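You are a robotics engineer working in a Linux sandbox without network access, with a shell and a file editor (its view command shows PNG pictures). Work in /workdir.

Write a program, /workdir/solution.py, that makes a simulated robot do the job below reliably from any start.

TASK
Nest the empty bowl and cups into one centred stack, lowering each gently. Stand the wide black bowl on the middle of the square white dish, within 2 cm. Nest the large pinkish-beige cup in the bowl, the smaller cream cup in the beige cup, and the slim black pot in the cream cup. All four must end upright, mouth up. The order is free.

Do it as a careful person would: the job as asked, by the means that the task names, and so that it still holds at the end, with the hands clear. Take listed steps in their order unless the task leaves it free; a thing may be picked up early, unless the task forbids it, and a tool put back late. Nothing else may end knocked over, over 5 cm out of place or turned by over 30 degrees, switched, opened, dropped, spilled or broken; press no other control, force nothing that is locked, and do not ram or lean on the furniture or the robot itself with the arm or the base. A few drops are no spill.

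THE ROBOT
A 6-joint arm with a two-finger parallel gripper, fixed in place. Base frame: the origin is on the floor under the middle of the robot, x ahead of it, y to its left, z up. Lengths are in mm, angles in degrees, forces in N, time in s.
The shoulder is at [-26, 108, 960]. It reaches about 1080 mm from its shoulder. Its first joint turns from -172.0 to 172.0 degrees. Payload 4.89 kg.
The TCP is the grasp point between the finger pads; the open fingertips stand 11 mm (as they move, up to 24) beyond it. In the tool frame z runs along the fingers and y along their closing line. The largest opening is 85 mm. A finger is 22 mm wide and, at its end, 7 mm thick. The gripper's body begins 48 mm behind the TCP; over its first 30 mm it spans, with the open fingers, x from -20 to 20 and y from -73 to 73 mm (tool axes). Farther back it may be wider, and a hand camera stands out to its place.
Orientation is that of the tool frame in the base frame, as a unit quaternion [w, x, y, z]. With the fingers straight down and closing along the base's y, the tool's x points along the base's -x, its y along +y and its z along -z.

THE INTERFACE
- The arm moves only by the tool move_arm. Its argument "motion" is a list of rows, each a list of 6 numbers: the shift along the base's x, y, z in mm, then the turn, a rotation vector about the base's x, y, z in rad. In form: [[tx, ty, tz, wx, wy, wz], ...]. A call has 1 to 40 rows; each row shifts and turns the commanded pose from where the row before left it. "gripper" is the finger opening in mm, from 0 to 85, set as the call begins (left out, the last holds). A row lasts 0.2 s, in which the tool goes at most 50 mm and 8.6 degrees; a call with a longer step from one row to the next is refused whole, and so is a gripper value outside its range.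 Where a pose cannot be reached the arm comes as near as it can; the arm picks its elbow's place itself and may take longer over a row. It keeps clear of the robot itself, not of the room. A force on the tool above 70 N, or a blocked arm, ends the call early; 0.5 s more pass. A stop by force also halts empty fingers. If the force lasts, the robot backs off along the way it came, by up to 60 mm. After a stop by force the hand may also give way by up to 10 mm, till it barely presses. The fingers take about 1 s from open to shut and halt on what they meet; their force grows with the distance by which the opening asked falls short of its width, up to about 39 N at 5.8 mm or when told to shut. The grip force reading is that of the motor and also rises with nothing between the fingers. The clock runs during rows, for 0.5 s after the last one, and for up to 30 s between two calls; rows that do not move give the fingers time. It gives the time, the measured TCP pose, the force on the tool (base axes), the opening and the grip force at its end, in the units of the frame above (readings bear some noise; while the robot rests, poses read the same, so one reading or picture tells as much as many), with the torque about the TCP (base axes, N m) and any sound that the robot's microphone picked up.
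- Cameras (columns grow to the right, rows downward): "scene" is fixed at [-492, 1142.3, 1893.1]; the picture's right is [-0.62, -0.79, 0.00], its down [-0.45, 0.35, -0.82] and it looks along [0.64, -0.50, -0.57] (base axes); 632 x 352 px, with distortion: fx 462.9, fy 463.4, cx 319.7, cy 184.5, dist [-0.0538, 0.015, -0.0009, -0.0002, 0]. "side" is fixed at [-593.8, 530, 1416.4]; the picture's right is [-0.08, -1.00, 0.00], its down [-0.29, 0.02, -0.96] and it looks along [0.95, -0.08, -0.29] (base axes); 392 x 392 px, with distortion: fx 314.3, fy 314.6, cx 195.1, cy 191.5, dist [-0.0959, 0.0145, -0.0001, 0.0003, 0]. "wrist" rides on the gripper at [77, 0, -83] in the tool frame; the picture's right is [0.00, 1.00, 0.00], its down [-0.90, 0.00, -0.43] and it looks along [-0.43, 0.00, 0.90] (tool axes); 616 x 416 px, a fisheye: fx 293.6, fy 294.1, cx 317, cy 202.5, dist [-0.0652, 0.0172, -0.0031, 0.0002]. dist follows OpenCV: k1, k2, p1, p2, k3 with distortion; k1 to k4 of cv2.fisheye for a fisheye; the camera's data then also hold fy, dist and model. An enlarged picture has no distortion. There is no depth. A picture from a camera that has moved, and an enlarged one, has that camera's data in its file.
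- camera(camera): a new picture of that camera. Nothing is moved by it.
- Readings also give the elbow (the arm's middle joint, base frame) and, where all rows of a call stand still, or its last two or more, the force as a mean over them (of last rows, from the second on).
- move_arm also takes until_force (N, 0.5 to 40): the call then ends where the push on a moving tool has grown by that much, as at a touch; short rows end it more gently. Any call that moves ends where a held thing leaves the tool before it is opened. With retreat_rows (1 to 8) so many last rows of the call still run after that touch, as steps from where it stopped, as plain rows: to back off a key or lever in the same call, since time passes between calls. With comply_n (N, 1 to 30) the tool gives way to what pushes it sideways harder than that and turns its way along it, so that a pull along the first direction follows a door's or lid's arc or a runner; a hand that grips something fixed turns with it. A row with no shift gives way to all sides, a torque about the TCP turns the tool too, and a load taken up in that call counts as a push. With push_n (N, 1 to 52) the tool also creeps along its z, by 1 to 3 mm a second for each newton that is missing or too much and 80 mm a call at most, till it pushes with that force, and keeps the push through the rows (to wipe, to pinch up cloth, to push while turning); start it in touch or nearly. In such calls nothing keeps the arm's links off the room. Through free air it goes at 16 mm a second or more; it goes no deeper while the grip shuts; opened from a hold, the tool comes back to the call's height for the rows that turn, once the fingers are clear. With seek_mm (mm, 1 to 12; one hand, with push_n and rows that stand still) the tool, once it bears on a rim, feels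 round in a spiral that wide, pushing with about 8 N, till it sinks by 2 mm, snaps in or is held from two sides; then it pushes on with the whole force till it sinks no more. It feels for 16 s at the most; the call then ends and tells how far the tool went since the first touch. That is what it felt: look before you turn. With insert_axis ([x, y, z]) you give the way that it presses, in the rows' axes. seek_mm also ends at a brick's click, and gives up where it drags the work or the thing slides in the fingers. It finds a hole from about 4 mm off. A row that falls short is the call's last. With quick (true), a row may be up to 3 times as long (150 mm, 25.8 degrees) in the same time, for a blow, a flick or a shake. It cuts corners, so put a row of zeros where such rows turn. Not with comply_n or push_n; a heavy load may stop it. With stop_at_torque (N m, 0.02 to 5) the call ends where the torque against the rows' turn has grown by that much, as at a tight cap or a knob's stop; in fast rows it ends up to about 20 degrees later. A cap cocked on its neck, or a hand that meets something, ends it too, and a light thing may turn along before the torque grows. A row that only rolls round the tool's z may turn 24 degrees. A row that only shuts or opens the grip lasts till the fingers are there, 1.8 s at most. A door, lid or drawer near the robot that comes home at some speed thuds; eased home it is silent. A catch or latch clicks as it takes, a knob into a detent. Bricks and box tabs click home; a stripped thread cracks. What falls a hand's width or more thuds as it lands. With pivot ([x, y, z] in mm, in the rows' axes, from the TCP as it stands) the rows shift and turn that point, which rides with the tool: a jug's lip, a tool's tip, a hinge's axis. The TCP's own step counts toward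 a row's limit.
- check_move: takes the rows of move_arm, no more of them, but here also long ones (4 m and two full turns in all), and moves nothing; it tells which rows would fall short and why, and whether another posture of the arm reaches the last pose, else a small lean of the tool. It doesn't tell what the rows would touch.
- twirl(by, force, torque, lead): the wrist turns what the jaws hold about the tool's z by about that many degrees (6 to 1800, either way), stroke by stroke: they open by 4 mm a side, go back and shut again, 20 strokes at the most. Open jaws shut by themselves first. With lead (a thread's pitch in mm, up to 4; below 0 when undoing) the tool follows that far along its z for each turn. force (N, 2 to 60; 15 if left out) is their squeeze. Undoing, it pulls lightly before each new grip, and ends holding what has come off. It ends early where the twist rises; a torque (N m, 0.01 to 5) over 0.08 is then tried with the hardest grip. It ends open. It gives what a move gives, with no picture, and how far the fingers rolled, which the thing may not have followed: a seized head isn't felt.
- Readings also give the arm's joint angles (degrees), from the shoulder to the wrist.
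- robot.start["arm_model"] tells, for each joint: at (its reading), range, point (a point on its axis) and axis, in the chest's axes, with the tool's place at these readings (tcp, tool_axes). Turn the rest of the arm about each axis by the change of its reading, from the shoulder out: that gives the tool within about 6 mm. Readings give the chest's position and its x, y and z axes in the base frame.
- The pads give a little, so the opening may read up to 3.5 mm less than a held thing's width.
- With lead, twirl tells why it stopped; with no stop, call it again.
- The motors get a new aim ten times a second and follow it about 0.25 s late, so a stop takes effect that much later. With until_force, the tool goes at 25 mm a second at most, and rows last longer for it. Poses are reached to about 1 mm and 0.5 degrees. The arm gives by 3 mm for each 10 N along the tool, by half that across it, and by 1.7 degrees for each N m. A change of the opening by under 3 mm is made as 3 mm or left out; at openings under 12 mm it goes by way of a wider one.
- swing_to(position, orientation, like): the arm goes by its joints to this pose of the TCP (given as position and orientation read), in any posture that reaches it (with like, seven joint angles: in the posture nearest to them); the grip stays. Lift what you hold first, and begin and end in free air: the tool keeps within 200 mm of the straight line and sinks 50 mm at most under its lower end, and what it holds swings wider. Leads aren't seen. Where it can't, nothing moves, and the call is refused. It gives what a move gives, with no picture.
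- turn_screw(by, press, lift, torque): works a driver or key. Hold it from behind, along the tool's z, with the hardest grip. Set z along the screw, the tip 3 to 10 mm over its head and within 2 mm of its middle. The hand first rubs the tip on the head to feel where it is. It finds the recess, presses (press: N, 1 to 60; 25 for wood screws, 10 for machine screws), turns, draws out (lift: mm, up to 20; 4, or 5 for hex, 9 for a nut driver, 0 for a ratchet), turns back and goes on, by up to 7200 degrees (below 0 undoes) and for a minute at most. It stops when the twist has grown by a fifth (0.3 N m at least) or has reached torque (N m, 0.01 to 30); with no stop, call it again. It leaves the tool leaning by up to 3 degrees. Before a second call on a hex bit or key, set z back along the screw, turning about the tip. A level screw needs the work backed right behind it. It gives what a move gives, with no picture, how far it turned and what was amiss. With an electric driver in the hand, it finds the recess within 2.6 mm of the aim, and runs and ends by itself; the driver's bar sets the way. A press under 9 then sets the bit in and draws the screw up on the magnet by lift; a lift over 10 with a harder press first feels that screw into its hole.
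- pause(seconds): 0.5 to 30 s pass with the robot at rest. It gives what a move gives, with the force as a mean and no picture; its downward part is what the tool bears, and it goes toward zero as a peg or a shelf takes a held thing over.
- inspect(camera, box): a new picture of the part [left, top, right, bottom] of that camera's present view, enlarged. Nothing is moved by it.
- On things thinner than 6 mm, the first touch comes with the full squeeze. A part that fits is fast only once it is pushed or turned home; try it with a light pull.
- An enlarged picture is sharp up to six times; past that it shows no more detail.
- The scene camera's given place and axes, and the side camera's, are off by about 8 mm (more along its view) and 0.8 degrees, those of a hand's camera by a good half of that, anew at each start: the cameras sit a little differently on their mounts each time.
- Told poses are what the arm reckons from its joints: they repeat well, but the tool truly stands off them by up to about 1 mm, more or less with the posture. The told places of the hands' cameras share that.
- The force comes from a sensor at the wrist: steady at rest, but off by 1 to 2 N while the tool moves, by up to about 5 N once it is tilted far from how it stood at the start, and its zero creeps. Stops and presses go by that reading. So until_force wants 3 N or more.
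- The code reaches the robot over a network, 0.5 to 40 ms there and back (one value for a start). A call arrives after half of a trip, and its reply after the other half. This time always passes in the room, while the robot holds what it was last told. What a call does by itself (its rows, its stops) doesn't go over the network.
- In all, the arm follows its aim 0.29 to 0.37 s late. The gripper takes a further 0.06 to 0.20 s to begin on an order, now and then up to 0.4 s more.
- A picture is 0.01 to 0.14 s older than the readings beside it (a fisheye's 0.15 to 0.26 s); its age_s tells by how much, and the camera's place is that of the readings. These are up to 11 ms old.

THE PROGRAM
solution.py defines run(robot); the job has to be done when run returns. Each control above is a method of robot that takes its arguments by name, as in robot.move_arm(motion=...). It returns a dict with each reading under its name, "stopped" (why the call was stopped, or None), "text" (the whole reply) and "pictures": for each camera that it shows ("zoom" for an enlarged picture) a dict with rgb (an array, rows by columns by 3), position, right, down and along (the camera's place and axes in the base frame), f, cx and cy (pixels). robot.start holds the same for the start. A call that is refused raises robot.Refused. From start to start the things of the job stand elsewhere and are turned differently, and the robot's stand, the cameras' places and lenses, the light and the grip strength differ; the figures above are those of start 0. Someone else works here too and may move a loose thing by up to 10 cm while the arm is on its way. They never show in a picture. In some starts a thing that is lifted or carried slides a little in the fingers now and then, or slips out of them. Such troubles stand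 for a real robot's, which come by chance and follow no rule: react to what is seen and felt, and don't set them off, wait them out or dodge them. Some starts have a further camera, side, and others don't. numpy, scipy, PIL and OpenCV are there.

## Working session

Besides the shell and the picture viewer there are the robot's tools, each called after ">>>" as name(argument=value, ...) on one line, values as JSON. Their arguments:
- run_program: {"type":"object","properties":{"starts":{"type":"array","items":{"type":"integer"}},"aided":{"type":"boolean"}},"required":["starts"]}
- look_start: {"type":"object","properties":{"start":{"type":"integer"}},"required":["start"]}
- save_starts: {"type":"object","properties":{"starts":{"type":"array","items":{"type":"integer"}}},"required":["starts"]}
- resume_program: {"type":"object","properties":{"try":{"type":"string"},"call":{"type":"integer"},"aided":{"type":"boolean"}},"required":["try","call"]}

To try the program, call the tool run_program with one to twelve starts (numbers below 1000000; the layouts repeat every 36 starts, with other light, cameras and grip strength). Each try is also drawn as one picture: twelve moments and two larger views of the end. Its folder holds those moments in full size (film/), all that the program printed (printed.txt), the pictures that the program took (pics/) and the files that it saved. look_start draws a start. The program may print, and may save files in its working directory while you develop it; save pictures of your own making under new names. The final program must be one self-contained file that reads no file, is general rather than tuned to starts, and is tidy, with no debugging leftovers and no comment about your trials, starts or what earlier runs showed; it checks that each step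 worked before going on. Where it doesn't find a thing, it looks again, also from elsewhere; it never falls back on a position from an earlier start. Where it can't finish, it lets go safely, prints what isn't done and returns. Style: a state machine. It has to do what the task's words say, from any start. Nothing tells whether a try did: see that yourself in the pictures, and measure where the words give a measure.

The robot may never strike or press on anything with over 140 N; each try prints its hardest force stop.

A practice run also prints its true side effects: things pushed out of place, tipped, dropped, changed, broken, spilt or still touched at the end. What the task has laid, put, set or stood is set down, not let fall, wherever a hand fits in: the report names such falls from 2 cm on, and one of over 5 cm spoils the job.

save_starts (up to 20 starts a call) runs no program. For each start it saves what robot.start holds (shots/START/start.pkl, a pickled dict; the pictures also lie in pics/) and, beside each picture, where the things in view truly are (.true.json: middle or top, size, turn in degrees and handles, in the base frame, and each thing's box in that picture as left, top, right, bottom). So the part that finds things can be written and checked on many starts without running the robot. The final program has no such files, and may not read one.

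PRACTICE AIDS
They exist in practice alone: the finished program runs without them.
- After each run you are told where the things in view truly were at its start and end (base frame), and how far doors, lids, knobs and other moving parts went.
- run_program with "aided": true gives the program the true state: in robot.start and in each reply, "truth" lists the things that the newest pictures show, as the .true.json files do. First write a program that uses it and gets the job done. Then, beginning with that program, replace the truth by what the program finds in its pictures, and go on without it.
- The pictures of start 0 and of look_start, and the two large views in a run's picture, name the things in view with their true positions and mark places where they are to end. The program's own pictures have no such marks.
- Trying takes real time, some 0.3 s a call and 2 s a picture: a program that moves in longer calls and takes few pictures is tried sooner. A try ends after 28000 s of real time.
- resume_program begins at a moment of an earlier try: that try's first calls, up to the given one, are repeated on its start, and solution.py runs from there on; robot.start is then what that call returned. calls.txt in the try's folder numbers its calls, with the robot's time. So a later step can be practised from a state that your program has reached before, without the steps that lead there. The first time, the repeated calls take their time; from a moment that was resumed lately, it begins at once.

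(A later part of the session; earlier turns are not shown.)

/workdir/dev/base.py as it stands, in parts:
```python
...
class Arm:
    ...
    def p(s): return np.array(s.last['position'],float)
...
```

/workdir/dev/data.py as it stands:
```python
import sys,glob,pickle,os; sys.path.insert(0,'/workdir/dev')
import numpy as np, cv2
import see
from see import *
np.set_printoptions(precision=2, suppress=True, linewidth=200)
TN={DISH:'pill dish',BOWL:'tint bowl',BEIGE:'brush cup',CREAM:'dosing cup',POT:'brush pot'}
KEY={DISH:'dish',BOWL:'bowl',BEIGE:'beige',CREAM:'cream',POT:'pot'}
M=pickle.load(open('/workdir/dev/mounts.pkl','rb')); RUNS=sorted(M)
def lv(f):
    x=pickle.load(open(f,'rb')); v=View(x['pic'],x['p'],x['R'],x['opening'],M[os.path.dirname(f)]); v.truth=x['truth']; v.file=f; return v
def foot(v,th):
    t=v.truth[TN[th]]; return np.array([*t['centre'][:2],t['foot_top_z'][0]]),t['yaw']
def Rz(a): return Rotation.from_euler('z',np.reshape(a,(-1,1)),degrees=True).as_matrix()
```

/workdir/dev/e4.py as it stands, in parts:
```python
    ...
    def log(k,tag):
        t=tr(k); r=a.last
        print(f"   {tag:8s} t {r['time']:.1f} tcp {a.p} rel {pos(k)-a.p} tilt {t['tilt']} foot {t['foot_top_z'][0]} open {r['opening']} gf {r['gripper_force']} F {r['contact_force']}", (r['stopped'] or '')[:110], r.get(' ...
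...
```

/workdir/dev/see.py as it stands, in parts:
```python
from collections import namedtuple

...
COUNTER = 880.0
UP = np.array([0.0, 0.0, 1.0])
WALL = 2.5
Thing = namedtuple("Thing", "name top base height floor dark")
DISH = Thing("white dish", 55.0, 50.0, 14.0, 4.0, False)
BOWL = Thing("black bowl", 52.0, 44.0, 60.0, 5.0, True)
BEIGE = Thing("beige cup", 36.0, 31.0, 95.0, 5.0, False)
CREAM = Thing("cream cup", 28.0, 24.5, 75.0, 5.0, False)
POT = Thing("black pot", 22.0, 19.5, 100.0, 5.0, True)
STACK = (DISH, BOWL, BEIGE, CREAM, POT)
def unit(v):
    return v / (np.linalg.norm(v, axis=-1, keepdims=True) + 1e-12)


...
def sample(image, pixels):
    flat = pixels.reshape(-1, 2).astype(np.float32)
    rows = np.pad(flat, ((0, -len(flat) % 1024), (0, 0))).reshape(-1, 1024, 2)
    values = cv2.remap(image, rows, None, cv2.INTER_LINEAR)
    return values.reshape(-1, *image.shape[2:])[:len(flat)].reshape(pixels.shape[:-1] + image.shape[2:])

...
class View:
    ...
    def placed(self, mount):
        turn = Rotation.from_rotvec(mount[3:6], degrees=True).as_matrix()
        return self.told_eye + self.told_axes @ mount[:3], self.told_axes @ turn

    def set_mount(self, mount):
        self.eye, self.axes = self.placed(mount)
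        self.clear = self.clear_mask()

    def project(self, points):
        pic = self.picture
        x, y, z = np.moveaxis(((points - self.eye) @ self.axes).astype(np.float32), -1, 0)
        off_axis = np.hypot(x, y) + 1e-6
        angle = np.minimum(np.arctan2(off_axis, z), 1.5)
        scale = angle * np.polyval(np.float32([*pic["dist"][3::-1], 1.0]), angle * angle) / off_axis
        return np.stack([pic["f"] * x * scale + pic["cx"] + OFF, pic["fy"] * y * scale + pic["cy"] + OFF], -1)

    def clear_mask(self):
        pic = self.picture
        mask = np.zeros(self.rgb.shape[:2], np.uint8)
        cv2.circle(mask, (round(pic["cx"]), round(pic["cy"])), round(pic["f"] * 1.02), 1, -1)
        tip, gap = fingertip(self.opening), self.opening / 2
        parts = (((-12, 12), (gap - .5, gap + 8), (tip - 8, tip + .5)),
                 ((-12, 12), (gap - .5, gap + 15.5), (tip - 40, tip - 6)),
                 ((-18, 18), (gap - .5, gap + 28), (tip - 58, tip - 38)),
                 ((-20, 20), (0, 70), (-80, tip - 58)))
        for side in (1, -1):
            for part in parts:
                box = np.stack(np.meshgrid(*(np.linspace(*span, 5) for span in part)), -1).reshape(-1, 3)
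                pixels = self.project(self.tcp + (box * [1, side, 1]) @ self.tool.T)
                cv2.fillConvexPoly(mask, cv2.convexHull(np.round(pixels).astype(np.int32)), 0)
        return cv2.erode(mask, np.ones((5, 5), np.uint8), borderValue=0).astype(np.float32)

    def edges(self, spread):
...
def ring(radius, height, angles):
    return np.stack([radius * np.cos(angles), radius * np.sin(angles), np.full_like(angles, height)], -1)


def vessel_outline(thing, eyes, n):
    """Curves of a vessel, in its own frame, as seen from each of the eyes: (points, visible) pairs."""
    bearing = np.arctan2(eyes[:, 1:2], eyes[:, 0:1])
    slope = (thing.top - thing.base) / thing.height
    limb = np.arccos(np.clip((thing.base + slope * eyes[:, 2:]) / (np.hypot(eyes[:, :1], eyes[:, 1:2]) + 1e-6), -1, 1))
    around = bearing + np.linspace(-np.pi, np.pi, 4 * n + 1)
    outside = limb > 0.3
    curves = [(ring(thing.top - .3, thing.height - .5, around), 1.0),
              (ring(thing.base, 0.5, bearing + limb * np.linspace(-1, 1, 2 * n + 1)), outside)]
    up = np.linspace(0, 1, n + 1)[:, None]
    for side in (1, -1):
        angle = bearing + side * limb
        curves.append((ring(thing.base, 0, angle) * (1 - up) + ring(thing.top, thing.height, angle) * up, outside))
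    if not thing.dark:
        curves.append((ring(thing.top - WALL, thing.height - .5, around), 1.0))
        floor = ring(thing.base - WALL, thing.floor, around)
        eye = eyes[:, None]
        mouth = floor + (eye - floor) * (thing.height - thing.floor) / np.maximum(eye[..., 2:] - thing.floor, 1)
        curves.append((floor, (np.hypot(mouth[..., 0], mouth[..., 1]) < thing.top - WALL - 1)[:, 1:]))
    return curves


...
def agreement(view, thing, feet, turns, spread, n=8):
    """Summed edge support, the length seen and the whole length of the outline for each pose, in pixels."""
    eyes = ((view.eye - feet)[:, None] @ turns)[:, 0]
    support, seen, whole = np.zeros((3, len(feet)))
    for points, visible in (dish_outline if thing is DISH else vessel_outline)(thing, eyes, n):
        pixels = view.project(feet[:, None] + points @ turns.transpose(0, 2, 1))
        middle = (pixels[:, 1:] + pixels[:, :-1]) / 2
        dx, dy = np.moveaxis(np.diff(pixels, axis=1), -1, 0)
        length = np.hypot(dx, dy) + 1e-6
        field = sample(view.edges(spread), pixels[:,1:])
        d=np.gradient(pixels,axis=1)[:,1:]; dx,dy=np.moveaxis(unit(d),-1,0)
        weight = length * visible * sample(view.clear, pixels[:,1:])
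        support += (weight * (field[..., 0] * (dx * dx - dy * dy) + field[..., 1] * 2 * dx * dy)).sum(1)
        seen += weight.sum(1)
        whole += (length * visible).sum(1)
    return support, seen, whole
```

View /workdir/m.png

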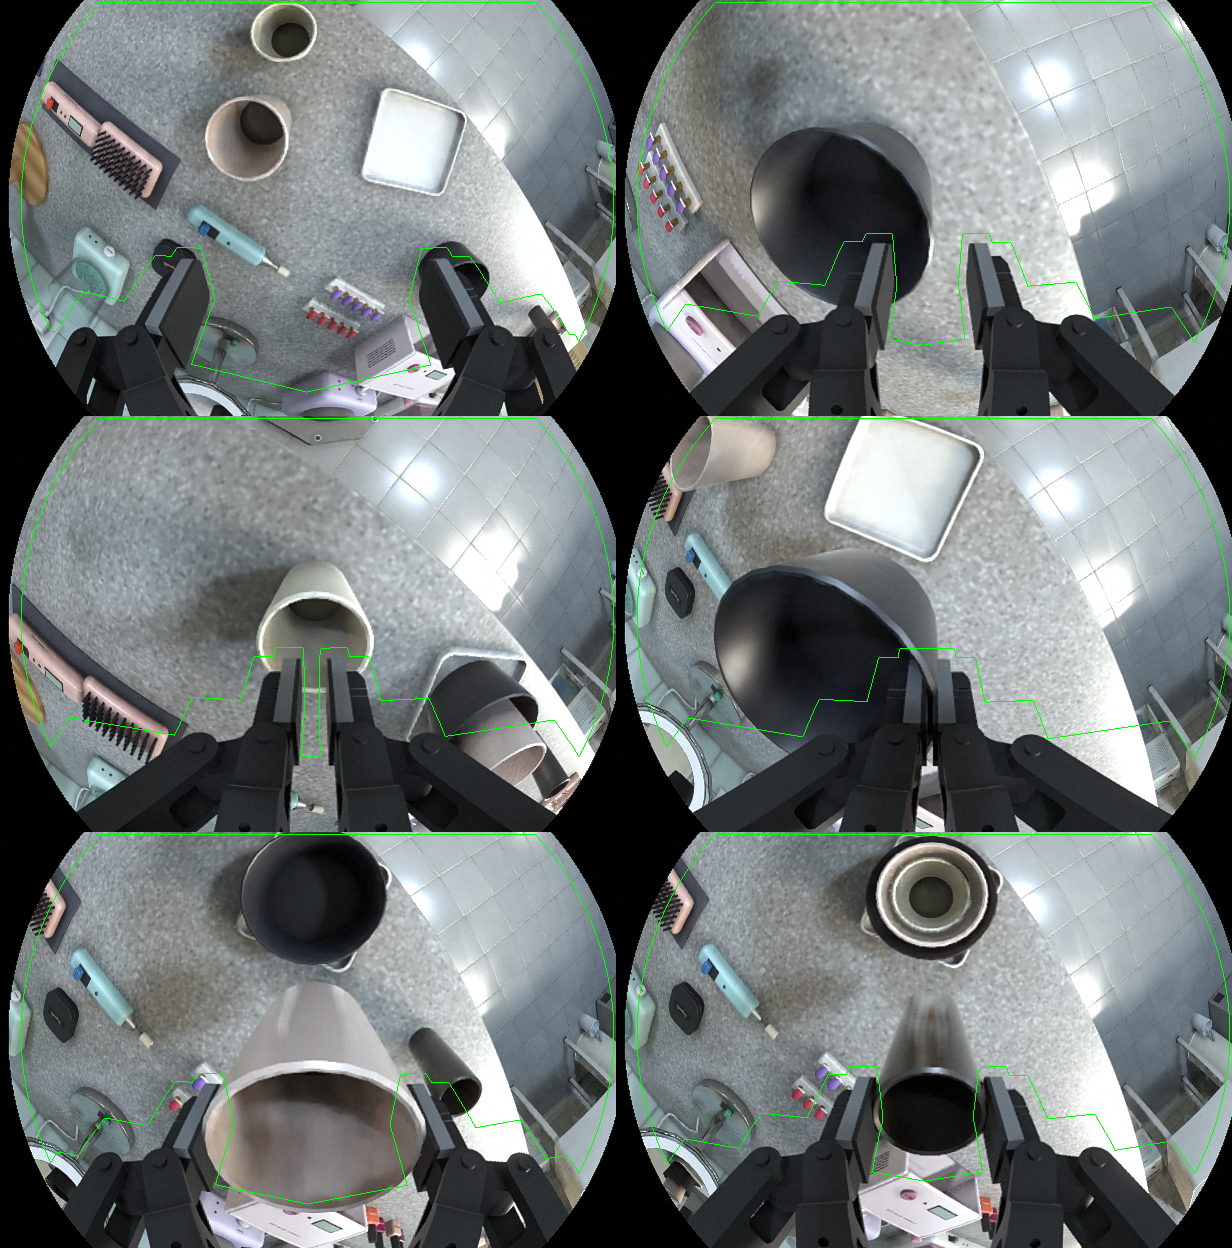

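```bash
cd /workdir/dev; python3 - <<'E'
s=open('see.py').read()
a=s.index("        parts = ((("); b=s.index("        for side in (1, -1):\n            for part")
s=s[:a]+'''        parts = (((-11, 11), (gap, gap + 7), (tip - 8, tip)),
                 ((-11, 11), (gap, gap + 14), (tip - 42, tip - 7)),
                 ((-14, 14), (gap + 2, gap + 20), (tip - 80, tip - 42)),
                 ((-16, 16), (20, 75), (-90, tip - 68)))
'''+s[b:]
s+='''

def rate(views, thing, feet, turns, spread, n=8):
    """Mean edge support of each pose over the views, and how many whole outlines' worth was seen."""
    total = shown = 0.0
    for view in views:
        support, seen, whole = agreement(view, thing, feet, turns, spread, n)
        total, shown = total + support / whole, shown + seen / whole
    return total / (shown + 0.15), shown


def yawed(angles):
    return Rotation.from_euler("z", np.reshape(angles, (-1, 1)), degrees=True).as_matrix()


def refine(views, thing, foot, yaw, step=2.0, free_height=False):
    axes = [np.arange(-2, 3)] * 2 + [np.arange(-2, 3) if free_height else [0], [-1, 0, 1] if thing is DISH else [0]]
    moves = np.stack(np.meshgrid(*axes), -1).reshape(-1, 4) * [1, 1, 1, 1.5]
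    pose = np.r_[foot, yaw]
    while step > 0.1:
        poses = pose + moves * step
        scores, shown = rate(views, thing, poses[:, :3], yawed(poses[:, 3]), 1.5 if step > 1 else 0.5, 16)
        best = scores.argmax()
        pose, step = poses[best], step / 2
    return pose, scores[best], shown[best]
'''
open('see.py','w').write(s)
E
cat > t4.py <<'E'
from data import *
import time
see.OFF=float(os.environ.get('OFF',-.5)); see.G0=float(os.environ.get('G0',12))
rng=np.random.default_rng(0)
def test(pat,things,free=False):
    for th in things:
        E=[];S=[]
        for d in RUNS:
            for f in glob.glob(f'{d}/{pat}.pkl'.replace('KEY',KEY[th])):
                v=lv(f); p,yaw=foot(v,th)
                q,s,sh=refine([v],th,p+rng.uniform(-3,3,3)*[1,1,free],yaw,free_height=free)
                e=(q[:3]-p)@v.tool if not free else (q[:3]-p)@Rz(np.degrees(np.arctan2(v.tool[1,1],v.tool[0,1]))+90)[0]
                E.append(e); S.append(s)
                if np.hypot(*e[:2])>2.5: print('     bad',f[14:],e,round(s,2),round(sh,2))
        E=np.array(E); print(f'{pat:16s}{KEY[th]:6s} n{len(E)} mean',E.mean(0),'sd',E.std(0),'max',np.abs(E).max(0),'score',np.percentile(S,[0,50,100]))
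V=STACK[1:]
test('pre_KEY*',V); test('hov_KEY*',V); test('done_KEY*',V); test('cal5',[DISH]); test('cal8',[DISH]); test('near_bowl*',[DISH]); test('near_beige*',[BOWL]); test('near_cream*',[BEIGE]); test('near_pot0*',[CREAM]); test('near_KEY*',V,True)
E
python3 t4.py
```

```text
     bad 007_start13/pre_bowl0_0.pkl [-1.73 -2.55  0.32] 0.38 0.92
     bad 007_start24/pre_bowl0_0.pkl [-1.82 -1.74  0.2 ] 0.45 0.89
pre_KEY*        bowl   n19 mean [-0.75 -1.01  0.13] sd [0.61 0.62 0.08] max [1.82 2.55 0.32] score [0.33 0.4  0.47]
pre_KEY*        beige  n20 mean [-0.17  0.59 -0.  ] sd [0.53 0.45 0.  ] max [1.29 1.43 0.01] score [0.38 0.42 0.49]
pre_KEY*        cream  n18 mean [-0.05  0.48  0.  ] sd [0.51 0.45 0.  ] max [0.88 1.3  0.01] score [0.42 0.47 0.51]
     bad 007_start13/pre_pot1_0.pkl [-4.57 -1.34  2.14] 0.35 1.0
     bad 007_start13/pre_pot0_0.pkl [-1.96 -1.91 -0.01] 0.35 1.0
     bad 007_start18/pre_pot1_0.pkl [-3.28 -0.54  2.74] 0.34 1.0
     bad 007_start19/pre_pot1_0.pkl [-2.94 -0.44  2.44] 0.33 1.0
     bad 007_start22/pre_pot1_0.pkl [-2.63 -0.58  0.93] 0.34 1.0
     bad 007_start24/pre_pot1_0.pkl [-4.42 -0.76  2.56] 0.37 1.0
     bad 007_start35/pre_pot1_0.pkl [-3.27 -0.83  1.19] 0.36 1.0
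pre_KEY*        pot    n33 mean [-1.66 -0.28  0.58] sd [1.12 0.63 0.91] max [4.57 1.91 2.74] score [0.25 0.34 0.4 ]
hov_KEY*        bowl   n19 mean [-0.6  -0.15  0.02] sd [0.77 0.66 0.08] max [2.09 1.33 0.17] score [0.28 0.38 0.42]
     bad 007_start18/hov_beige0_0.pkl [-2.68 -0.39 -0.  ] 0.32 1.0
hov_KEY*        beige  n20 mean [-0.65  0.57 -0.  ] sd [0.85 0.52 0.  ] max [2.68 1.44 0.01] score [0.29 0.34 0.39]
     bad 007_start18/hov_cream0_0.pkl [-3.12 -0.17  0.  ] 0.38 0.74
     bad 007_start32/hov_cream0_0.pkl [-2.38  1.2  -0.  ] 0.33 0.75
hov_KEY*        cream  n18 mean [-0.98  0.74 -0.  ] sd [0.91 0.41 0.  ] max [3.12 1.25 0.01] score [0.33 0.37 0.44]
     bad 006_start0/hov_pot1_0.pkl [-7.42  0.56  7.43] 0.38 1.0
     bad 006_start3/hov_pot1_0.pkl [-4.84 -0.18  4.03] 0.35 1.0
     bad 007_start12/hov_pot1_0.pkl [-4.24  0.47  2.97] 0.39 1.0
     bad 007_start13/hov_pot0_0.pkl [-3.29 -1.63 -0.01] 0.33 1.0
     bad 007_start13/hov_pot1_0.pkl [-5.65 -1.08  2.64] 0.33 1.0
     bad 007_start14/hov_pot1_0.pkl [-2.89  0.87  1.35] 0.38 1.0
     bad 007_start19/hov_pot1_0.pkl [-5.33  0.12  4.48] 0.34 1.0
     bad 007_start24/hov_pot1_0.pkl [-5.16 -0.42  2.93] 0.38 1.0
hov_KEY*        pot    n33 mean [-1.77  0.07  0.87] sd [2.04 0.6  1.72] max [7.42 1.63 7.43] score [0.23 0.33 0.39]
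done_KEY*       bowl   n18 mean [-0.4  -0.09  0.  ] sd [0.42 0.51 0.  ] max [1.55 1.22 0.01] score [0.37 0.44 0.5 ]
done_KEY*       beige  n18 mean [0.02 0.6  0.  ] sd [0.46 0.53 0.  ] max [1.37 1.5  0.01] score [0.46 0.52 0.55]
     bad 007_start27/done_cream0_0.pkl [-2.62 -0.7  -0.01] 0.38 1.0
done_KEY*       cream  n18 mean [-0.23  1.1   0.  ] sd [0.81 0.77 0.01] max [2.62 2.37 0.01] score [0.33 0.39 0.44]
     bad 006_start0/done_pot0_0.pkl [ 2.34 -1.64 -0.01] 0.36 1.0
     bad 006_start1/done_pot0_0.pkl [ 2.5  -1.38  0.01] 0.33 1.0
     bad 006_start3/done_pot0_0.pkl [ 2.52 -0.56  0.  ] 0.28 1.0
     bad 006_start5/done_pot0_1.pkl [ 3.22 -1.49 -0.01] 0.29 1.0
     bad 007_start12/done_pot0_0.pkl [ 2.86  2.23 -0.01] 0.33 1.0
     bad 007_start14/done_pot0_0.pkl [ 2.84 -0.67  0.01] 0.29 1.0
     bad 007_start19/done_pot0_0.pkl [-4.93  4.28 -0.01] 0.27 1.0
     bad 007_start27/done_pot0_0.pkl [ 1.88 -2.75  0.01] 0.32 1.0
     bad 007_start32/done_pot0_0.pkl [-0.58  3.04  0.  ] 0.3 1.0
     bad 007_start35/done_pot0_0.pkl [ 2.17 -2.45 -0.01] 0.35 1.0
     bad 007_start7/done_pot0_0.pkl [ 3.41 -0.37 -0.  ] 0.27 1.0
     bad 007_start9/done_pot0_0.pkl [3.11 4.47 0.03] 0.24 1.0
done_KEY*       pot    n32 mean [0.79 0.11 0.  ] sd [1.74 1.71 0.01] max [4.93 4.47 0.03] score [0.24 0.34 0.56]
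     bad 007_start13/cal5.pkl [ 1.03 -3.28 -0.02] 0.47 1.0
cal5            dish   n18 mean [ 1.24 -0.66 -0.  ] sd [0.45 0.93 0.01] max [2.04 3.28 0.02] score [0.45 0.48 0.52]
     bad 007_start18/cal8.pkl [ 0.44 -2.58  0.15] 0.5 1.0
cal8            dish   n18 mean [-0.56 -0.91 -0.2 ] sd [0.65 0.84 0.24] max [1.86 2.58 0.68] score [0.43 0.48 0.52]
near_bowl*      dish   n18 mean [-0.01  0.64 -0.08] sd [0.39 0.33 0.04] max [0.86 1.24 0.14] score [0.47 0.51 0.56]
near_beige*     bowl   n18 mean [-0.18 -0.03  0.  ] sd [0.41 0.45 0.  ] max [1.11 0.88 0.01] score [0.38 0.42 0.46]
near_cream*     beige  n18 mean [0.19 0.7  0.  ] sd [0.52 0.46 0.  ] max [1.7  1.3  0.01] score [0.47 0.51 0.54]
near_pot0*      cream  n18 mean [ 0.09  0.84 -0.  ] sd [0.82 0.83 0.01] max [1.6  2.2  0.01] score [0.32 0.39 0.44]
     bad 007_start14/near_bowl0_0.pkl [-2.49  1.81 -0.94] 0.24 0.74
near_KEY*       bowl   n18 mean [-0.61  0.23  1.06] sd [0.73 0.68 1.07] max [2.49 1.81 3.51] score [0.24 0.35 0.4 ]
near_KEY*       beige  n18 mean [-0.43 -0.43  0.8 ] sd [0.61 0.41 0.89] max [1.72 1.24 2.78] score [0.25 0.34 0.37]
     bad 007_start18/near_cream0_0.pkl [-2.35 -0.96  1.27] 0.35 0.54
     bad 007_start32/near_cream0_0.pkl [-2.76 -1.   -1.8 ] 0.29 0.54
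near_KEY*       cream  n18 mean [-1.48 -0.44 -0.66] sd [0.61 0.48 1.  ] max [2.76 1.13 3.08] score [0.29 0.36 0.37]
     bad 006_start0/near_pot0_0.pkl [-6.47 -0.15 -4.73] 0.36 0.81
     bad 006_start1/near_pot0_0.pkl [-5.94 -0.76 -5.27] 0.34 0.83
     bad 006_start2/near_pot1_0.pkl [-5.95 -0.26 -2.63] 0.32 0.62
     bad 006_start2/near_pot0_0.pkl [-5.8  -1.24 -4.54] 0.32 0.77
     bad 006_start3/near_pot1_0.pkl [-6.69 -0.67  2.33] 0.32 0.69
     bad 006_start3/near_pot0_0.pkl [-4.82 -0.49 -4.51] 0.31 0.78
     bad 006_start4/near_pot0_0.pkl [-4.85 -0.25 -2.51] 0.34 0.8
     bad 006_start5/near_pot0_1.pkl [-6.12  0.85 -5.07] 0.31 0.76
     bad 007_start12/near_pot0_0.pkl [-4.85 -0.31 -3.13] 0.38 0.78
     bad 007_start14/near_pot0_0.pkl [-6.5  -0.52 -5.54] 0.34 0.81
     bad 007_start18/near_pot0_0.pkl [-5.91 -0.72 -3.09] 0.38 0.76
     bad 007_start19/near_pot0_0.pkl [-5.32  0.18 -4.9 ] 0.34 0.77
     bad 007_start22/near_pot0_0.pkl [-5.49  0.19 -5.01] 0.31 0.8
     bad 007_start24/near_pot0_0.pkl [-4.8  -0.6  -2.77] 0.34 0.79
     bad 007_start27/near_pot0_0.pkl [-5.02  0.85 -2.96] 0.34 0.79
     bad 007_start32/near_pot0_0.pkl [-6.22 -0.39 -4.56] 0.32 0.77
     bad 007_start35/near_pot1_0.pkl [-2.7  -0.44  0.61] 0.3 0.65
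     bad 007_start35/near_pot0_0.pkl [-5.24  0.3  -4.01] 0.31 0.8
     bad 007_start7/near_pot0_0.pkl [-4.89 -0.08 -5.37] 0.31 0.82
     bad 007_start9/near_pot1_0.pkl [-6.45 -1.09 -2.47] 0.32 0.63
     bad 007_start9/near_pot0_0.pkl [-6.27 -0.19 -6.27] 0.29 0.79
near_KEY*       pot    n32 mean [-3.92 -0.25 -1.96] sd [2.4  0.62 2.92] max [6.69 1.87 6.27] score [0.24 0.32 0.38]
```

```bash
cd /workdir/dev; cat > t5.py <<'E'
from data import *
def resp(v,P,vis):
    px=v.project(P); d=unit(np.gradient(px,axis=0)); f=sample(v.edges(.3),px); w=sample(v.clear,px)*vis
    return (w*(f[:,0]*(d[:,0]**2-d[:,1]**2)+f[:,1]*2*d[:,0]*d[:,1])).sum(), w.sum()
D=np.arange(-5,3.1,.5); print(' '*27,' '.join(f'{x:4.1f}' for x in D))
for th in STACK[1:]:
  for pat in ['hov_KEY0*','near_KEY0*']+(['done_KEY0*'] if th in(BOWL,POT) else []):
    R={}
    for d in RUNS:
        for f in glob.glob(f'{d}/{pat}.pkl'.replace('KEY',KEY[th])):
            v=lv(f); p,_=foot(v,th); e=v.eye-p; b=np.arctan2(e[1],e[0]); sl=(th.top-th.base)/th.height
            limb=np.arccos(np.clip((th.base+sl*e[2])/np.hypot(*e[:2]),-1,1)); u=np.linspace(-1,1,40); up=np.linspace(0.05,.95,20)[:,None]
            for i,x in enumerate(D):
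                C={'rimnear':[ring(th.top+x,th.height,b+.9*u)],'rimside':[ring(th.top+x,th.height,b+s*(1.7+.4*u)) for s in(1,-1)],'rimfar':[ring(th.top+x,th.height,b+np.pi+.9*u)]}
                if limb>.3:
                    C['base']=[ring(th.base+x,0,b+.8*limb*u)]
                    C['side']=[ring(th.base+x,0,np.array([b+s*limb]))*(1-up)+ring(th.top+x,th.height,np.array([b+s*limb]))*up for s in(1,-1)]
                for k,cs in C.items():
                    for c in cs: R.setdefault(k,np.zeros((len(D),2)))[i]+=resp(v,c+p,1)
    for k,r in R.items(): print(f'{KEY[th]:6s}{pat:12s}{k:9s}',' '.join(f'{100*x:4.0f}' for x in r[:,0]/(r[:,1]+1e-9)))
E
python3 t5.py
```

```text
                            -5.0 -4.5 -4.0 -3.5 -3.0 -2.5 -2.0 -1.5 -1.0 -0.5  0.0  0.5  1.0  1.5  2.0  2.5  3.0
bowl  hov_KEY0*   rimnear      5    8   13   22   32   39   42   42   38   34   31   27   20   13    8    6    6
bowl  hov_KEY0*   rimside      5    6    7    8   12   18   26   37   47   51   47   37   25   14    6    2    1
bowl  hov_KEY0*   rimfar      10   15   21   26   32   38   42   46   48   47   44   39   34   27   21   16   12
bowl  hov_KEY0*   base         2    2    2    2    3    7   15   26   36   41   40   32   23   14    9    7    7
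bowl  hov_KEY0*   side        15   15   16   18   21   25   29   32   34   33   29   23   16    8    5    5    6
bowl  near_KEY0*  rimnear     18   23   25   28   32   30   26   25   26   27   22   14    8    5    3    3    3
bowl  near_KEY0*  rimside      3    4    6    8   11   15   22   31   40   45   45   38   27   16    8    3    1
bowl  near_KEY0*  rimfar       1    2    4    6    8   11   14   18   22   25   27   29   29   29   28   26   24
bowl  near_KEY0*  base         6    7    7    7    9   13   19   25   28   29   26   19   11    5    3    3    3
bowl  near_KEY0*  side        11   12   13   15   17   20   24   29   31   29   20   11    3   -1   -2   -2   -2
bowl  done_KEY0*  rimnear     19   19   19   22   27   34   42   50   53   52   47   36   23   14    9    8    8
bowl  done_KEY0*  rimside     14   16   18   20   24   29   36   43   46   45   40   33   24   16   10    9   10
bowl  done_KEY0*  rimfar      10   12   14   17   21   26   32   39   46   50   49   43   31   20   12    8    6
beige hov_KEY0*   rimnear      9   25   44   56   55   49   41   37   36   36   37   30   19   10    6    5    4
beige hov_KEY0*   rimside      5    9   15   22   26   29   32   36   39   39   35   30   22   11    3   -1   -1
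beige hov_KEY0*   rimfar       7   12   17   20   22   24   29   34   37   39   40   38   34   27   20   12    8
beige hov_KEY0*   base         9    8    7    8   11   16   22   27   27   22   15    9    6    6    6    6    6
beige hov_KEY0*   side        13   15   15   16   18   21   27   35   42   42   34   20    9    3    2    2    2
beige near_KEY0*  rimnear      9   20   33   45   51   47   39   30   31   32   29   20   11    5    2    2    2
beige near_KEY0*  rimside      1    2    4    7   12   16   18   21   27   33   35   33   29   20   12    6    3
beige near_KEY0*  rimfar       4    6   10   15   19   22   24   26   29   32   34   35   34   30   25   20   14
beige near_KEY0*  base        -1   -2   -2   -1    4   13   25   36   40   35   24   13    5    2    1    3    4
beige near_KEY0*  side         9    9   10   10   12   15   21   29   35   34   24   12    3   -1   -3   -3   -3
cream hov_KEY0*   rimnear     14   34   53   64   63   57   49   39   34   33   31   26   18   12    9    7    6
cream hov_KEY0*   rimside     12   19   28   36   37   39   44   49   49   43   39   39   31   17    6    1   -1
cream hov_KEY0*   rimfar      11   19   28   34   35   35   32   30   32   38   41   37   31   23   16   10    7
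cream hov_KEY0*   base         6    5    5    8   13   21   29   34   34   27   19   12    8    7    6    6    6
cream hov_KEY0*   side        14   15   15   15   16   20   29   41   52   55   50   35   20    9    4    3    3
cream near_KEY0*  rimnear     26   36   51   61   59   53   49   42   36   31   27   23   17   10    6    4    3
cream near_KEY0*  rimside      0    0    0    0    0    0    0    0    0    0    0    0    0   -8   -0   -2   -3
cream near_KEY0*  rimfar       0    4    9   15   20   23   25   25   26   27   24   20   15   11    9    7    4
cream near_KEY0*  base        -2   -0    2    7   17   30   41   48   47   37   25   14    6    2    1    0   -0
cream near_KEY0*  side         6    7    7    8   11   15   22   31   41   43   35   22   10    2   -2   -3   -3
pot   hov_KEY0*   rimnear     12   24   37   47   49   45   36   29   27   25   25   22   17   11    7    4    3
pot   hov_KEY0*   rimside     19   27   34   36   36   37   38   41   48   53   50   42   28   13    3   -1   -1
pot   hov_KEY0*   rimfar      13   21   30   38   42   42   41   42   46   50   50   44   34   22   11    5    3
pot   hov_KEY0*   base         0    1    2    5    9   16   23   28   29   26   20   13    8    5    5    5    4
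pot   hov_KEY0*   side        13   15   16   17   19   21   23   25   23   19   13    6    2   -1   -1   -1   -2
pot   near_KEY0*  rimnear      9   15   25   38   46   46   34   21   17   17   18   16   12    6    3    1   -0
pot   near_KEY0*  rimside      6   10   16   23   28   25   21   25   30   30   29   28   24   20   11    2  -11
pot   near_KEY0*  rimfar       3    6   10   15   21   27   32   38   44   47   47   43   35   23   14   10    8
pot   near_KEY0*  base        -5   -5   -5   -3   -1    4   11   17   17   13    7    2   -0   -0    0    1    0
pot   near_KEY0*  side        17   19   21   23   25   28   31   32   29   22   13    4   -1   -2   -2   -3   -2
pot   done_KEY0*  rimnear     15   25   37   44   44   38   30   25   28   33   33   30   30   30   27   25   23
pot   done_KEY0*  rimside     11   21   33   39   43   42   38   35   31   26   20   20   19   18   15   11    8
pot   done_KEY0*  rimfar       7   17   30   41   43   38   28   21   21   21   19   15   10    6    3    4    6
```

```bash
cd /workdir/dev; python3 - <<'E'
s=open('see.py').read()
s=s.replace('52.0, 44.0, 60.0','51.5, 43.3, 60.0').replace('36.0, 31.0, 95.0','35.6, 29.9, 95.0').replace('28.0, 24.5, 75.0','27.6, 23.5, 75.0').replace('22.0, 19.5, 100.0','21.6, 18.2, 100.0').replace('WALL = 2.5','WALL = 2.7')
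a=s.index("    around = bearing"); b=s.index("    up = np.linspace(0, 1")
s=s[:a]+'''    sweep = np.linspace(-np.pi, np.pi, 4 * n + 1)
    around = bearing + sweep
    outside = limb > 0.3
    near = np.abs(sweep[1:] + sweep[:-1]) / 2 < limb
    curves = [(ring(thing.top, thing.height, around), np.where(near, W1, 1.0)),
              (ring(thing.top - WALL, thing.height, around), np.where(near, 1.0, W2 if thing is not BOWL else W3)),
              (ring(thing.base, 0.0, bearing + limb * np.linspace(-1, 1, 2 * n + 1)), outside)]
'''+s[b:]
s=s.replace("        curves.append((ring(thing.top - WALL, thing.height - .5, around), 1.0))\n","")
s=s.replace("(np.hypot(mouth[..., 0], mouth[..., 1]) < thing.top - WALL - 1)[:, 1:]))","inside[:, 1:] & inside[:, :-1]))").replace("        curves.append((floor, inside","        inside = np.hypot(mouth[..., 0], mouth[..., 1]) < thing.top - WALL - 1\n        curves.append((floor, inside")
a=s.index("        field = sample(view.edges"); b=s.index("        seen += weight")
s=s[:a]+'''        field = sample(view.edges(spread), middle)
        weight = length * visible * sample(view.clear, middle)
        support += (weight * (field[..., 0] * (dx * dx - dy * dy) + field[..., 1] * 2 * dx * dy) / length ** 2).sum(1)
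'''+s[b:]
s=s.replace("G0=12.","G0=12.\nW1=.4;W2=.7;W3=0.")
open('see.py','w').write(s)
s=open('t4.py').read()
s=s.replace("if np.hypot(*e[:2])>2.5:","if os.environ.get('V') and np.hypot(*e[:2])>2.5:").replace("rng=","exec(os.environ.get('X',''))\nrng=")
s=s.replace("test('pre_KEY*',V); test('hov_KEY*',V);","test('pre_KEY0*',V); test('hov_KEY0*',V); test('pre_KEY1*',[POT]); test('hov_KEY1*',[POT]);").replace("test('done_KEY*',V)","test('done_KEY0*',V)").replace("test('near_KEY*',V,True)","test('near_KEY0*',V,True); test('near_KEY1*',[POT],True)")
open('t4.py','w').write(s)
E
python3 t4.py
```

```text
pre_KEY0*       bowl   n19 mean [ 0.36  0.07 -0.01] sd [0.53 0.53 0.07] max [1.52 1.1  0.14] score [0.33 0.4  0.45]
pre_KEY0*       beige  n20 mean [ 0.08  0.59 -0.  ] sd [0.57 0.41 0.  ] max [1.17 1.45 0.01] score [0.42 0.45 0.51]
pre_KEY0*       cream  n18 mean [0.05 0.42 0.  ] sd [0.51 0.41 0.  ] max [0.99 1.35 0.  ] score [0.47 0.51 0.56]
pre_KEY0*       pot    n19 mean [-0.17  0.14 -0.  ] sd [0.63 0.65 0.  ] max [1.28 1.57 0.01] score [0.31 0.37 0.42]
hov_KEY0*       bowl   n19 mean [ 0.37  0.68 -0.08] sd [0.59 0.63 0.08] max [1.63 1.76 0.21] score [0.31 0.4  0.43]
hov_KEY0*       beige  n20 mean [-0.09  0.48  0.  ] sd [0.65 0.43 0.  ] max [1.47 1.29 0.01] score [0.31 0.36 0.42]
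hov_KEY0*       cream  n18 mean [-0.    0.64 -0.  ] sd [0.62 0.33 0.  ] max [1.52 1.3  0.  ] score [0.36 0.4  0.47]
hov_KEY0*       pot    n19 mean [-0.02  0.31  0.  ] sd [0.76 0.63 0.  ] max [1.53 1.33 0.01] score [0.31 0.37 0.45]
pre_KEY1*       pot    n14 mean [-0.55  0.1   0.52] sd [1.15 0.46 0.78] max [2.47 0.78 2.47] score [0.36 0.41 0.48]
hov_KEY1*       pot    n14 mean [-0.56  0.31  0.47] sd [1.04 0.49 0.61] max [2.15 1.21 1.67] score [0.35 0.4  0.47]
done_KEY0*      bowl   n18 mean [-0.34 -0.04  0.  ] sd [0.43 0.45 0.  ] max [1.4  1.04 0.01] score [0.37 0.44 0.5 ]
done_KEY0*      beige  n18 mean [0.01 0.52 0.  ] sd [0.47 0.53 0.  ] max [1.35 1.39 0.01] score [0.54 0.57 0.62]
done_KEY0*      cream  n18 mean [-0.13  0.48  0.  ] sd [0.69 0.6  0.  ] max [1.67 2.14 0.01] score [0.37 0.45 0.52]
done_KEY0*      pot    n18 mean [ 0.09  0.71 -0.  ] sd [0.61 0.64 0.  ] max [1.78 1.69 0.01] score [0.29 0.34 0.39]
cal5            dish   n18 mean [ 1.26 -0.63 -0.  ] sd [0.46 0.92 0.01] max [2.12 3.19 0.02] score [0.45 0.48 0.52]
cal8            dish   n18 mean [-0.52 -0.97 -0.19] sd [0.69 0.7  0.25] max [2.06 2.46 0.75] score [0.44 0.48 0.53]
near_bowl*      dish   n18 mean [-0.02  0.59 -0.07] sd [0.43 0.39 0.05] max [0.85 1.16 0.13] score [0.46 0.51 0.56]
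near_beige*     bowl   n18 mean [-0.17  0.02  0.  ] sd [0.41 0.43 0.  ] max [1.32 0.99 0.01] score [0.38 0.43 0.47]
near_cream*     beige  n18 mean [0.09 0.53 0.  ] sd [0.46 0.44 0.  ] max [1.4  1.1  0.01] score [0.55 0.57 0.61]
near_pot0*      cream  n18 mean [ 0.03  0.49 -0.  ] sd [0.54 0.56 0.  ] max [0.95 1.85 0.01] score [0.36 0.45 0.52]
near_KEY0*      bowl   n18 mean [ 0.02 -0.4   1.24] sd [0.63 0.56 1.03] max [1.75 1.43 3.32] score [0.27 0.36 0.41]
near_KEY0*      beige  n18 mean [ 0.44 -0.5   0.94] sd [0.65 0.44 0.78] max [1.54 1.19 3.  ] score [0.29 0.36 0.42]
near_KEY0*      cream  n18 mean [ 0.08 -0.34  0.46] sd [0.66 0.46 1.14] max [1.57 1.25 2.58] score [0.3  0.38 0.41]
near_KEY0*      pot    n18 mean [ 0.26 -0.4   0.45] sd [0.56 0.63 0.92] max [1.07 1.84 2.72] score [0.31 0.33 0.38]
near_KEY1*      pot    n14 mean [ 0.57 -0.57  1.18] sd [0.72 0.6  1.05] max [2.09 1.49 3.12] score [0.29 0.37 0.45]
```

```bash
cd /workdir/dev; cat >> see.py <<'E'


def plan_grid(low, high, pitch, height):
    x, y = np.meshgrid(np.arange(low[0], high[0], pitch), np.arange(low[1], high[1], pitch), indexing="ij")
    return np.stack([x, y, np.full_like(x, height)], -1)


def grain(view, grid):
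    """The fine texture of the counter's plane in plan view, and where the view shows it well."""
    pixels = view.project(grid)
    plan = sample(np.log(view.rgb.mean(2) + 8), pixels)
    detail = cv2.GaussianBlur(plan, (0, 0), 0.8) - cv2.GaussianBlur(plan, (0, 0), 3)
    steep = np.linalg.norm(grid - view.eye, axis=-1) < 1.6 * (view.eye[2] - grid[..., 2])
    return np.clip(detail, -0.08, 0.08), steep & (sample(view.clear, pixels) > 0.5)


def grain_matches(first, second, reach, half=12):
    """Grid cells of the first plan view, and by how many cells their texture is shifted in the second."""
    cells, shifts, far = [], [], half + reach
    both = (first[1] & second[1])[far:-far:2 * half, far:-far:2 * half]
    for a, b in np.argwhere(both) * 2 * half + far:
        patch = first[0][a - half:a + half + 1, b - half:b + half + 1]
        if not 0.004 < patch.std() < 0.04:
            continue
        fit = cv2.matchTemplate(second[0][a - far:a + far + 1, b - far:b + far + 1], patch, cv2.TM_CCOEFF_NORMED)
        i, j = np.unravel_index(fit.argmax(), fit.shape)
        if fit[i, j] > 0.6 and 0 < min(i, j) and max(i, j) < 2 * reach:
            peak = [(u - w) / (2 * (u - 2 * v + w) - 1e-9) for u, v, w in (fit[i - 1:i + 2, j], fit[i, j - 1:j + 2])]
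            cells.append((a, b))
            shifts.append((i - reach + peak[0], j - reach + peak[1], 0.0))
    return np.array(cells), np.array(shifts)


def calibrate(views, pitch=1.5):
    """The camera's error on its mount, the counter's height and its colour, or None if too little lines up."""
    eyes = np.array([view.eye for view in views])
    state = np.r_[np.zeros(6), COUNTER]
    for reach in (16, 3):
        grid = plan_grid(eyes.min(0) - 300, eyes.max(0) + 300, pitch, state[6])
        plans = [grain(view, grid) for view in views]
        pairs, colours = [], []
        for i, j in combinations(range(len(views)), 2):
            cells, shifts = grain_matches(plans[i], plans[j], reach)
            if len(cells):
                spots = grid[cells[:, 0], cells[:, 1]]
                pairs.append([(view, unit(points - view.eye) @ view.axes)
                              for view, points in ((views[i], spots), (views[j], spots + shifts * pitch))])
                colours.extend(sample(views[i].rgb, views[i].project(spots)))
        if len(colours) < 60:
            return None

        def misses(trial):
            parts = [(trial - [0, 0, 0, 0, 0, 0, COUNTER]) / [10, 10, 10, 1, 1, 1, 20]]
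            for (first, rays), (second, seen) in pairs:
                eye, axes = first.placed(trial)
                rays = rays @ axes.T
                spots = eye + rays * (trial[6] - eye[2]) / rays[:, 2:]
                eye, axes = second.placed(trial)
                parts.append(300 * (unit(spots - eye) @ axes - seen).ravel())
            return np.concatenate(parts)

        for loss in ("soft_l1", "cauchy"):
            state = least_squares(misses, state, loss=loss, f_scale=0.4).x
        for view in views:
            view.set_mount(state[:6])
    calibrate.n=len(colours)
    return state[:6], state[6], np.median(colours, axis=0)


def body_colour(view, thing, feet, turns):
    """Median colour of points spread over the thing's body in each pose, and whether they are in sight."""
    angles = np.arange(12) * 2.4
    levels = np.linspace(0.45, 1.0, 12)
    points = ring(0.65 * thing.top, 0.0, angles) + UP * levels[:, None] * (thing.floor if thing is DISH else thing.height)
    pixels = view.project(feet[:, None] + points @ turns.transpose(0, 2, 1))
    return sample(view.rgb, pixels), sample(view.clear, pixels)
E
sed -i 's/^from collections import namedtuple/from collections import namedtuple\nfrom itertools import combinations/' see.py
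cat > t6.py <<'E'
from data import *
import time
C={}
for d in RUNS:
    V=[lv(f) for f in sorted(glob.glob(d+'/cal*.pkl'))+sorted(glob.glob(d+'/sv*.pkl'))]
    for v in V: v.set_mount(np.zeros(6))
    t=time.time(); m,z,c=calibrate(V); C[d]=c; print(d[-8:],m-M[d][:6],round(z,1),c,calibrate.n,round(time.time()-t,1))
pickle.dump(C,open('counter.pkl','wb'))
for th in STACK:
    R=[]
    for d in RUNS:
        for f in sum([glob.glob(f'{d}/{p}.pkl') for p in('sv*','cal*','pre*')],[]):
            v=lv(f); p,yaw=foot(v,th)
            if p[2]>881 or (th is DISH and foot(v,BOWL)[0][2]>881): continue
            col,vis=body_colour(v,th,p[None],Rz(yaw))
            if vis.mean()<.9: continue
            c=np.median(col[0],0)/C[d]; R.append([c.mean(),(c[0]-c[1])/c.mean(),(c[1]-c[2])/c.mean()])
    R=np.array(R); print(KEY[th],len(R)); print(np.percentile(R,[0,2,10,50,90,98,100],axis=0).T.round(3).tolist())
E
python3 t6.py
```

```text
6_start0 [ 0.13  0.03 -0.04  0.   -0.02  0.  ] 880.0 [156.84 146.92 146.7 ] 1763 1.5
6_start1 [ 0.1  -0.04  0.13 -0.   -0.02  0.01] 879.6 [142.34 142.3  142.3 ] 2412 1.4
6_start2 [ 0.11 -0.07  0.06 -0.01 -0.01 -0.01] 879.5 [145.94 151.72 158.23] 2008 1.3
6_start3 [ 0.12  0.09  0.07  0.02 -0.02 -0.01] 879.9 [147.41 137.09 129.  ] 2493 1.3
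6_start4 [ 0.03  0.03  0.11  0.01 -0.   -0.01] 880.4 [129.   132.6  118.92] 1838 1.3
6_start5 [ 0.01 -0.07  0.16 -0.   -0.    0.01] 880.0 [155.12 144.62 134.72] 2286 1.4
_start12 [ 0.08 -0.04  0.03 -0.   -0.01  0.01] 880.2 [154.11 160.86 162.33] 1661 1.3
_start13 [ 0.15 -0.08 -0.1  -0.02 -0.02  0.01] 880.9 [153.53 152.44 161.56] 1991 1.4
_start14 [ 0.04 -0.02  0.22  0.01 -0.01  0.  ] 879.5 [143.06 136.23 128.77] 2021 1.3
_start18 [ 0.04  0.06  0.19  0.01 -0.01  0.02] 881.6 [154.09 141.51 132.16] 1619 1.4
_start19 [ 0.06 -0.01 -0.   -0.   -0.   -0.01] 880.1 [163.91 160.49 164.35] 2071 1.3
_start22 [ 0.12 -0.02  0.13 -0.   -0.02 -0.  ] 879.8 [142.83 134.91 131.48] 2098 1.3
_start24 [ 0.14  0.13  0.09  0.02 -0.02 -0.  ] 880.8 [150.18 151.   152.19] 2229 1.3
_start27 [ 0.13  0.05  0.08  0.01 -0.02 -0.01] 880.5 [142.06 140.66 142.3 ] 2041 1.3
_start32 [-0.01  0.06 -0.01  0.    0.    0.  ] 879.8 [136.42 129.97 132.03] 1559 1.2
_start35 [ 0.13  0.13  0.05  0.03 -0.01 -0.01] 880.3 [142.1  134.37 126.94] 1762 1.4
7_start7 [ 0.11  0.12  0.08  0.02 -0.02 -0.01] 879.6 [142.04 134.84 131.06] 2269 1.3
7_start9 [ 0.07  0.02  0.06  0.   -0.01 -0.01] 879.1 [141.72 142.08 140.7 ] 2426 1.3
dish 155
[[1.199, 1.247, 1.329, 1.49, 1.65, 1.754, 1.789], [-0.082, -0.032, -0.017, -0.002, 0.013, 0.04, 0.043], [-0.06, -0.022, -0.005, 0.007, 0.019, 0.025, 0.042]]
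bowl 104
[[0.132, 0.15, 0.159, 0.218, 0.292, 0.315, 0.356], [-0.103, -0.088, -0.047, -0.01, 0.019, 0.048, 0.122], [-0.216, -0.209, -0.151, -0.086, -0.04, -0.002, 0.031]]
beige 111
[[0.336, 0.358, 0.426, 0.648, 1.004, 1.189, 1.29], [0.072, 0.078, 0.091, 0.13, 0.199, 0.219, 0.235], [0.019, 0.03, 0.04, 0.069, 0.129, 0.158, 0.165]]
cream 117
[[0.306, 0.371, 0.406, 0.594, 1.021, 1.167, 1.275], [0.008, 0.013, 0.02, 0.045, 0.077, 0.088, 0.094], [0.052, 0.068, 0.079, 0.117, 0.197, 0.211, 0.215]]
pot 99
[[0.043, 0.093, 0.186, 0.346, 0.412, 0.446, 0.47], [-0.038, -0.001, 0.037, 0.066, 0.123, 0.257, 0.423], [-0.034, -0.009, 0.03, 0.059, 0.092, 0.276, 0.461]]
```

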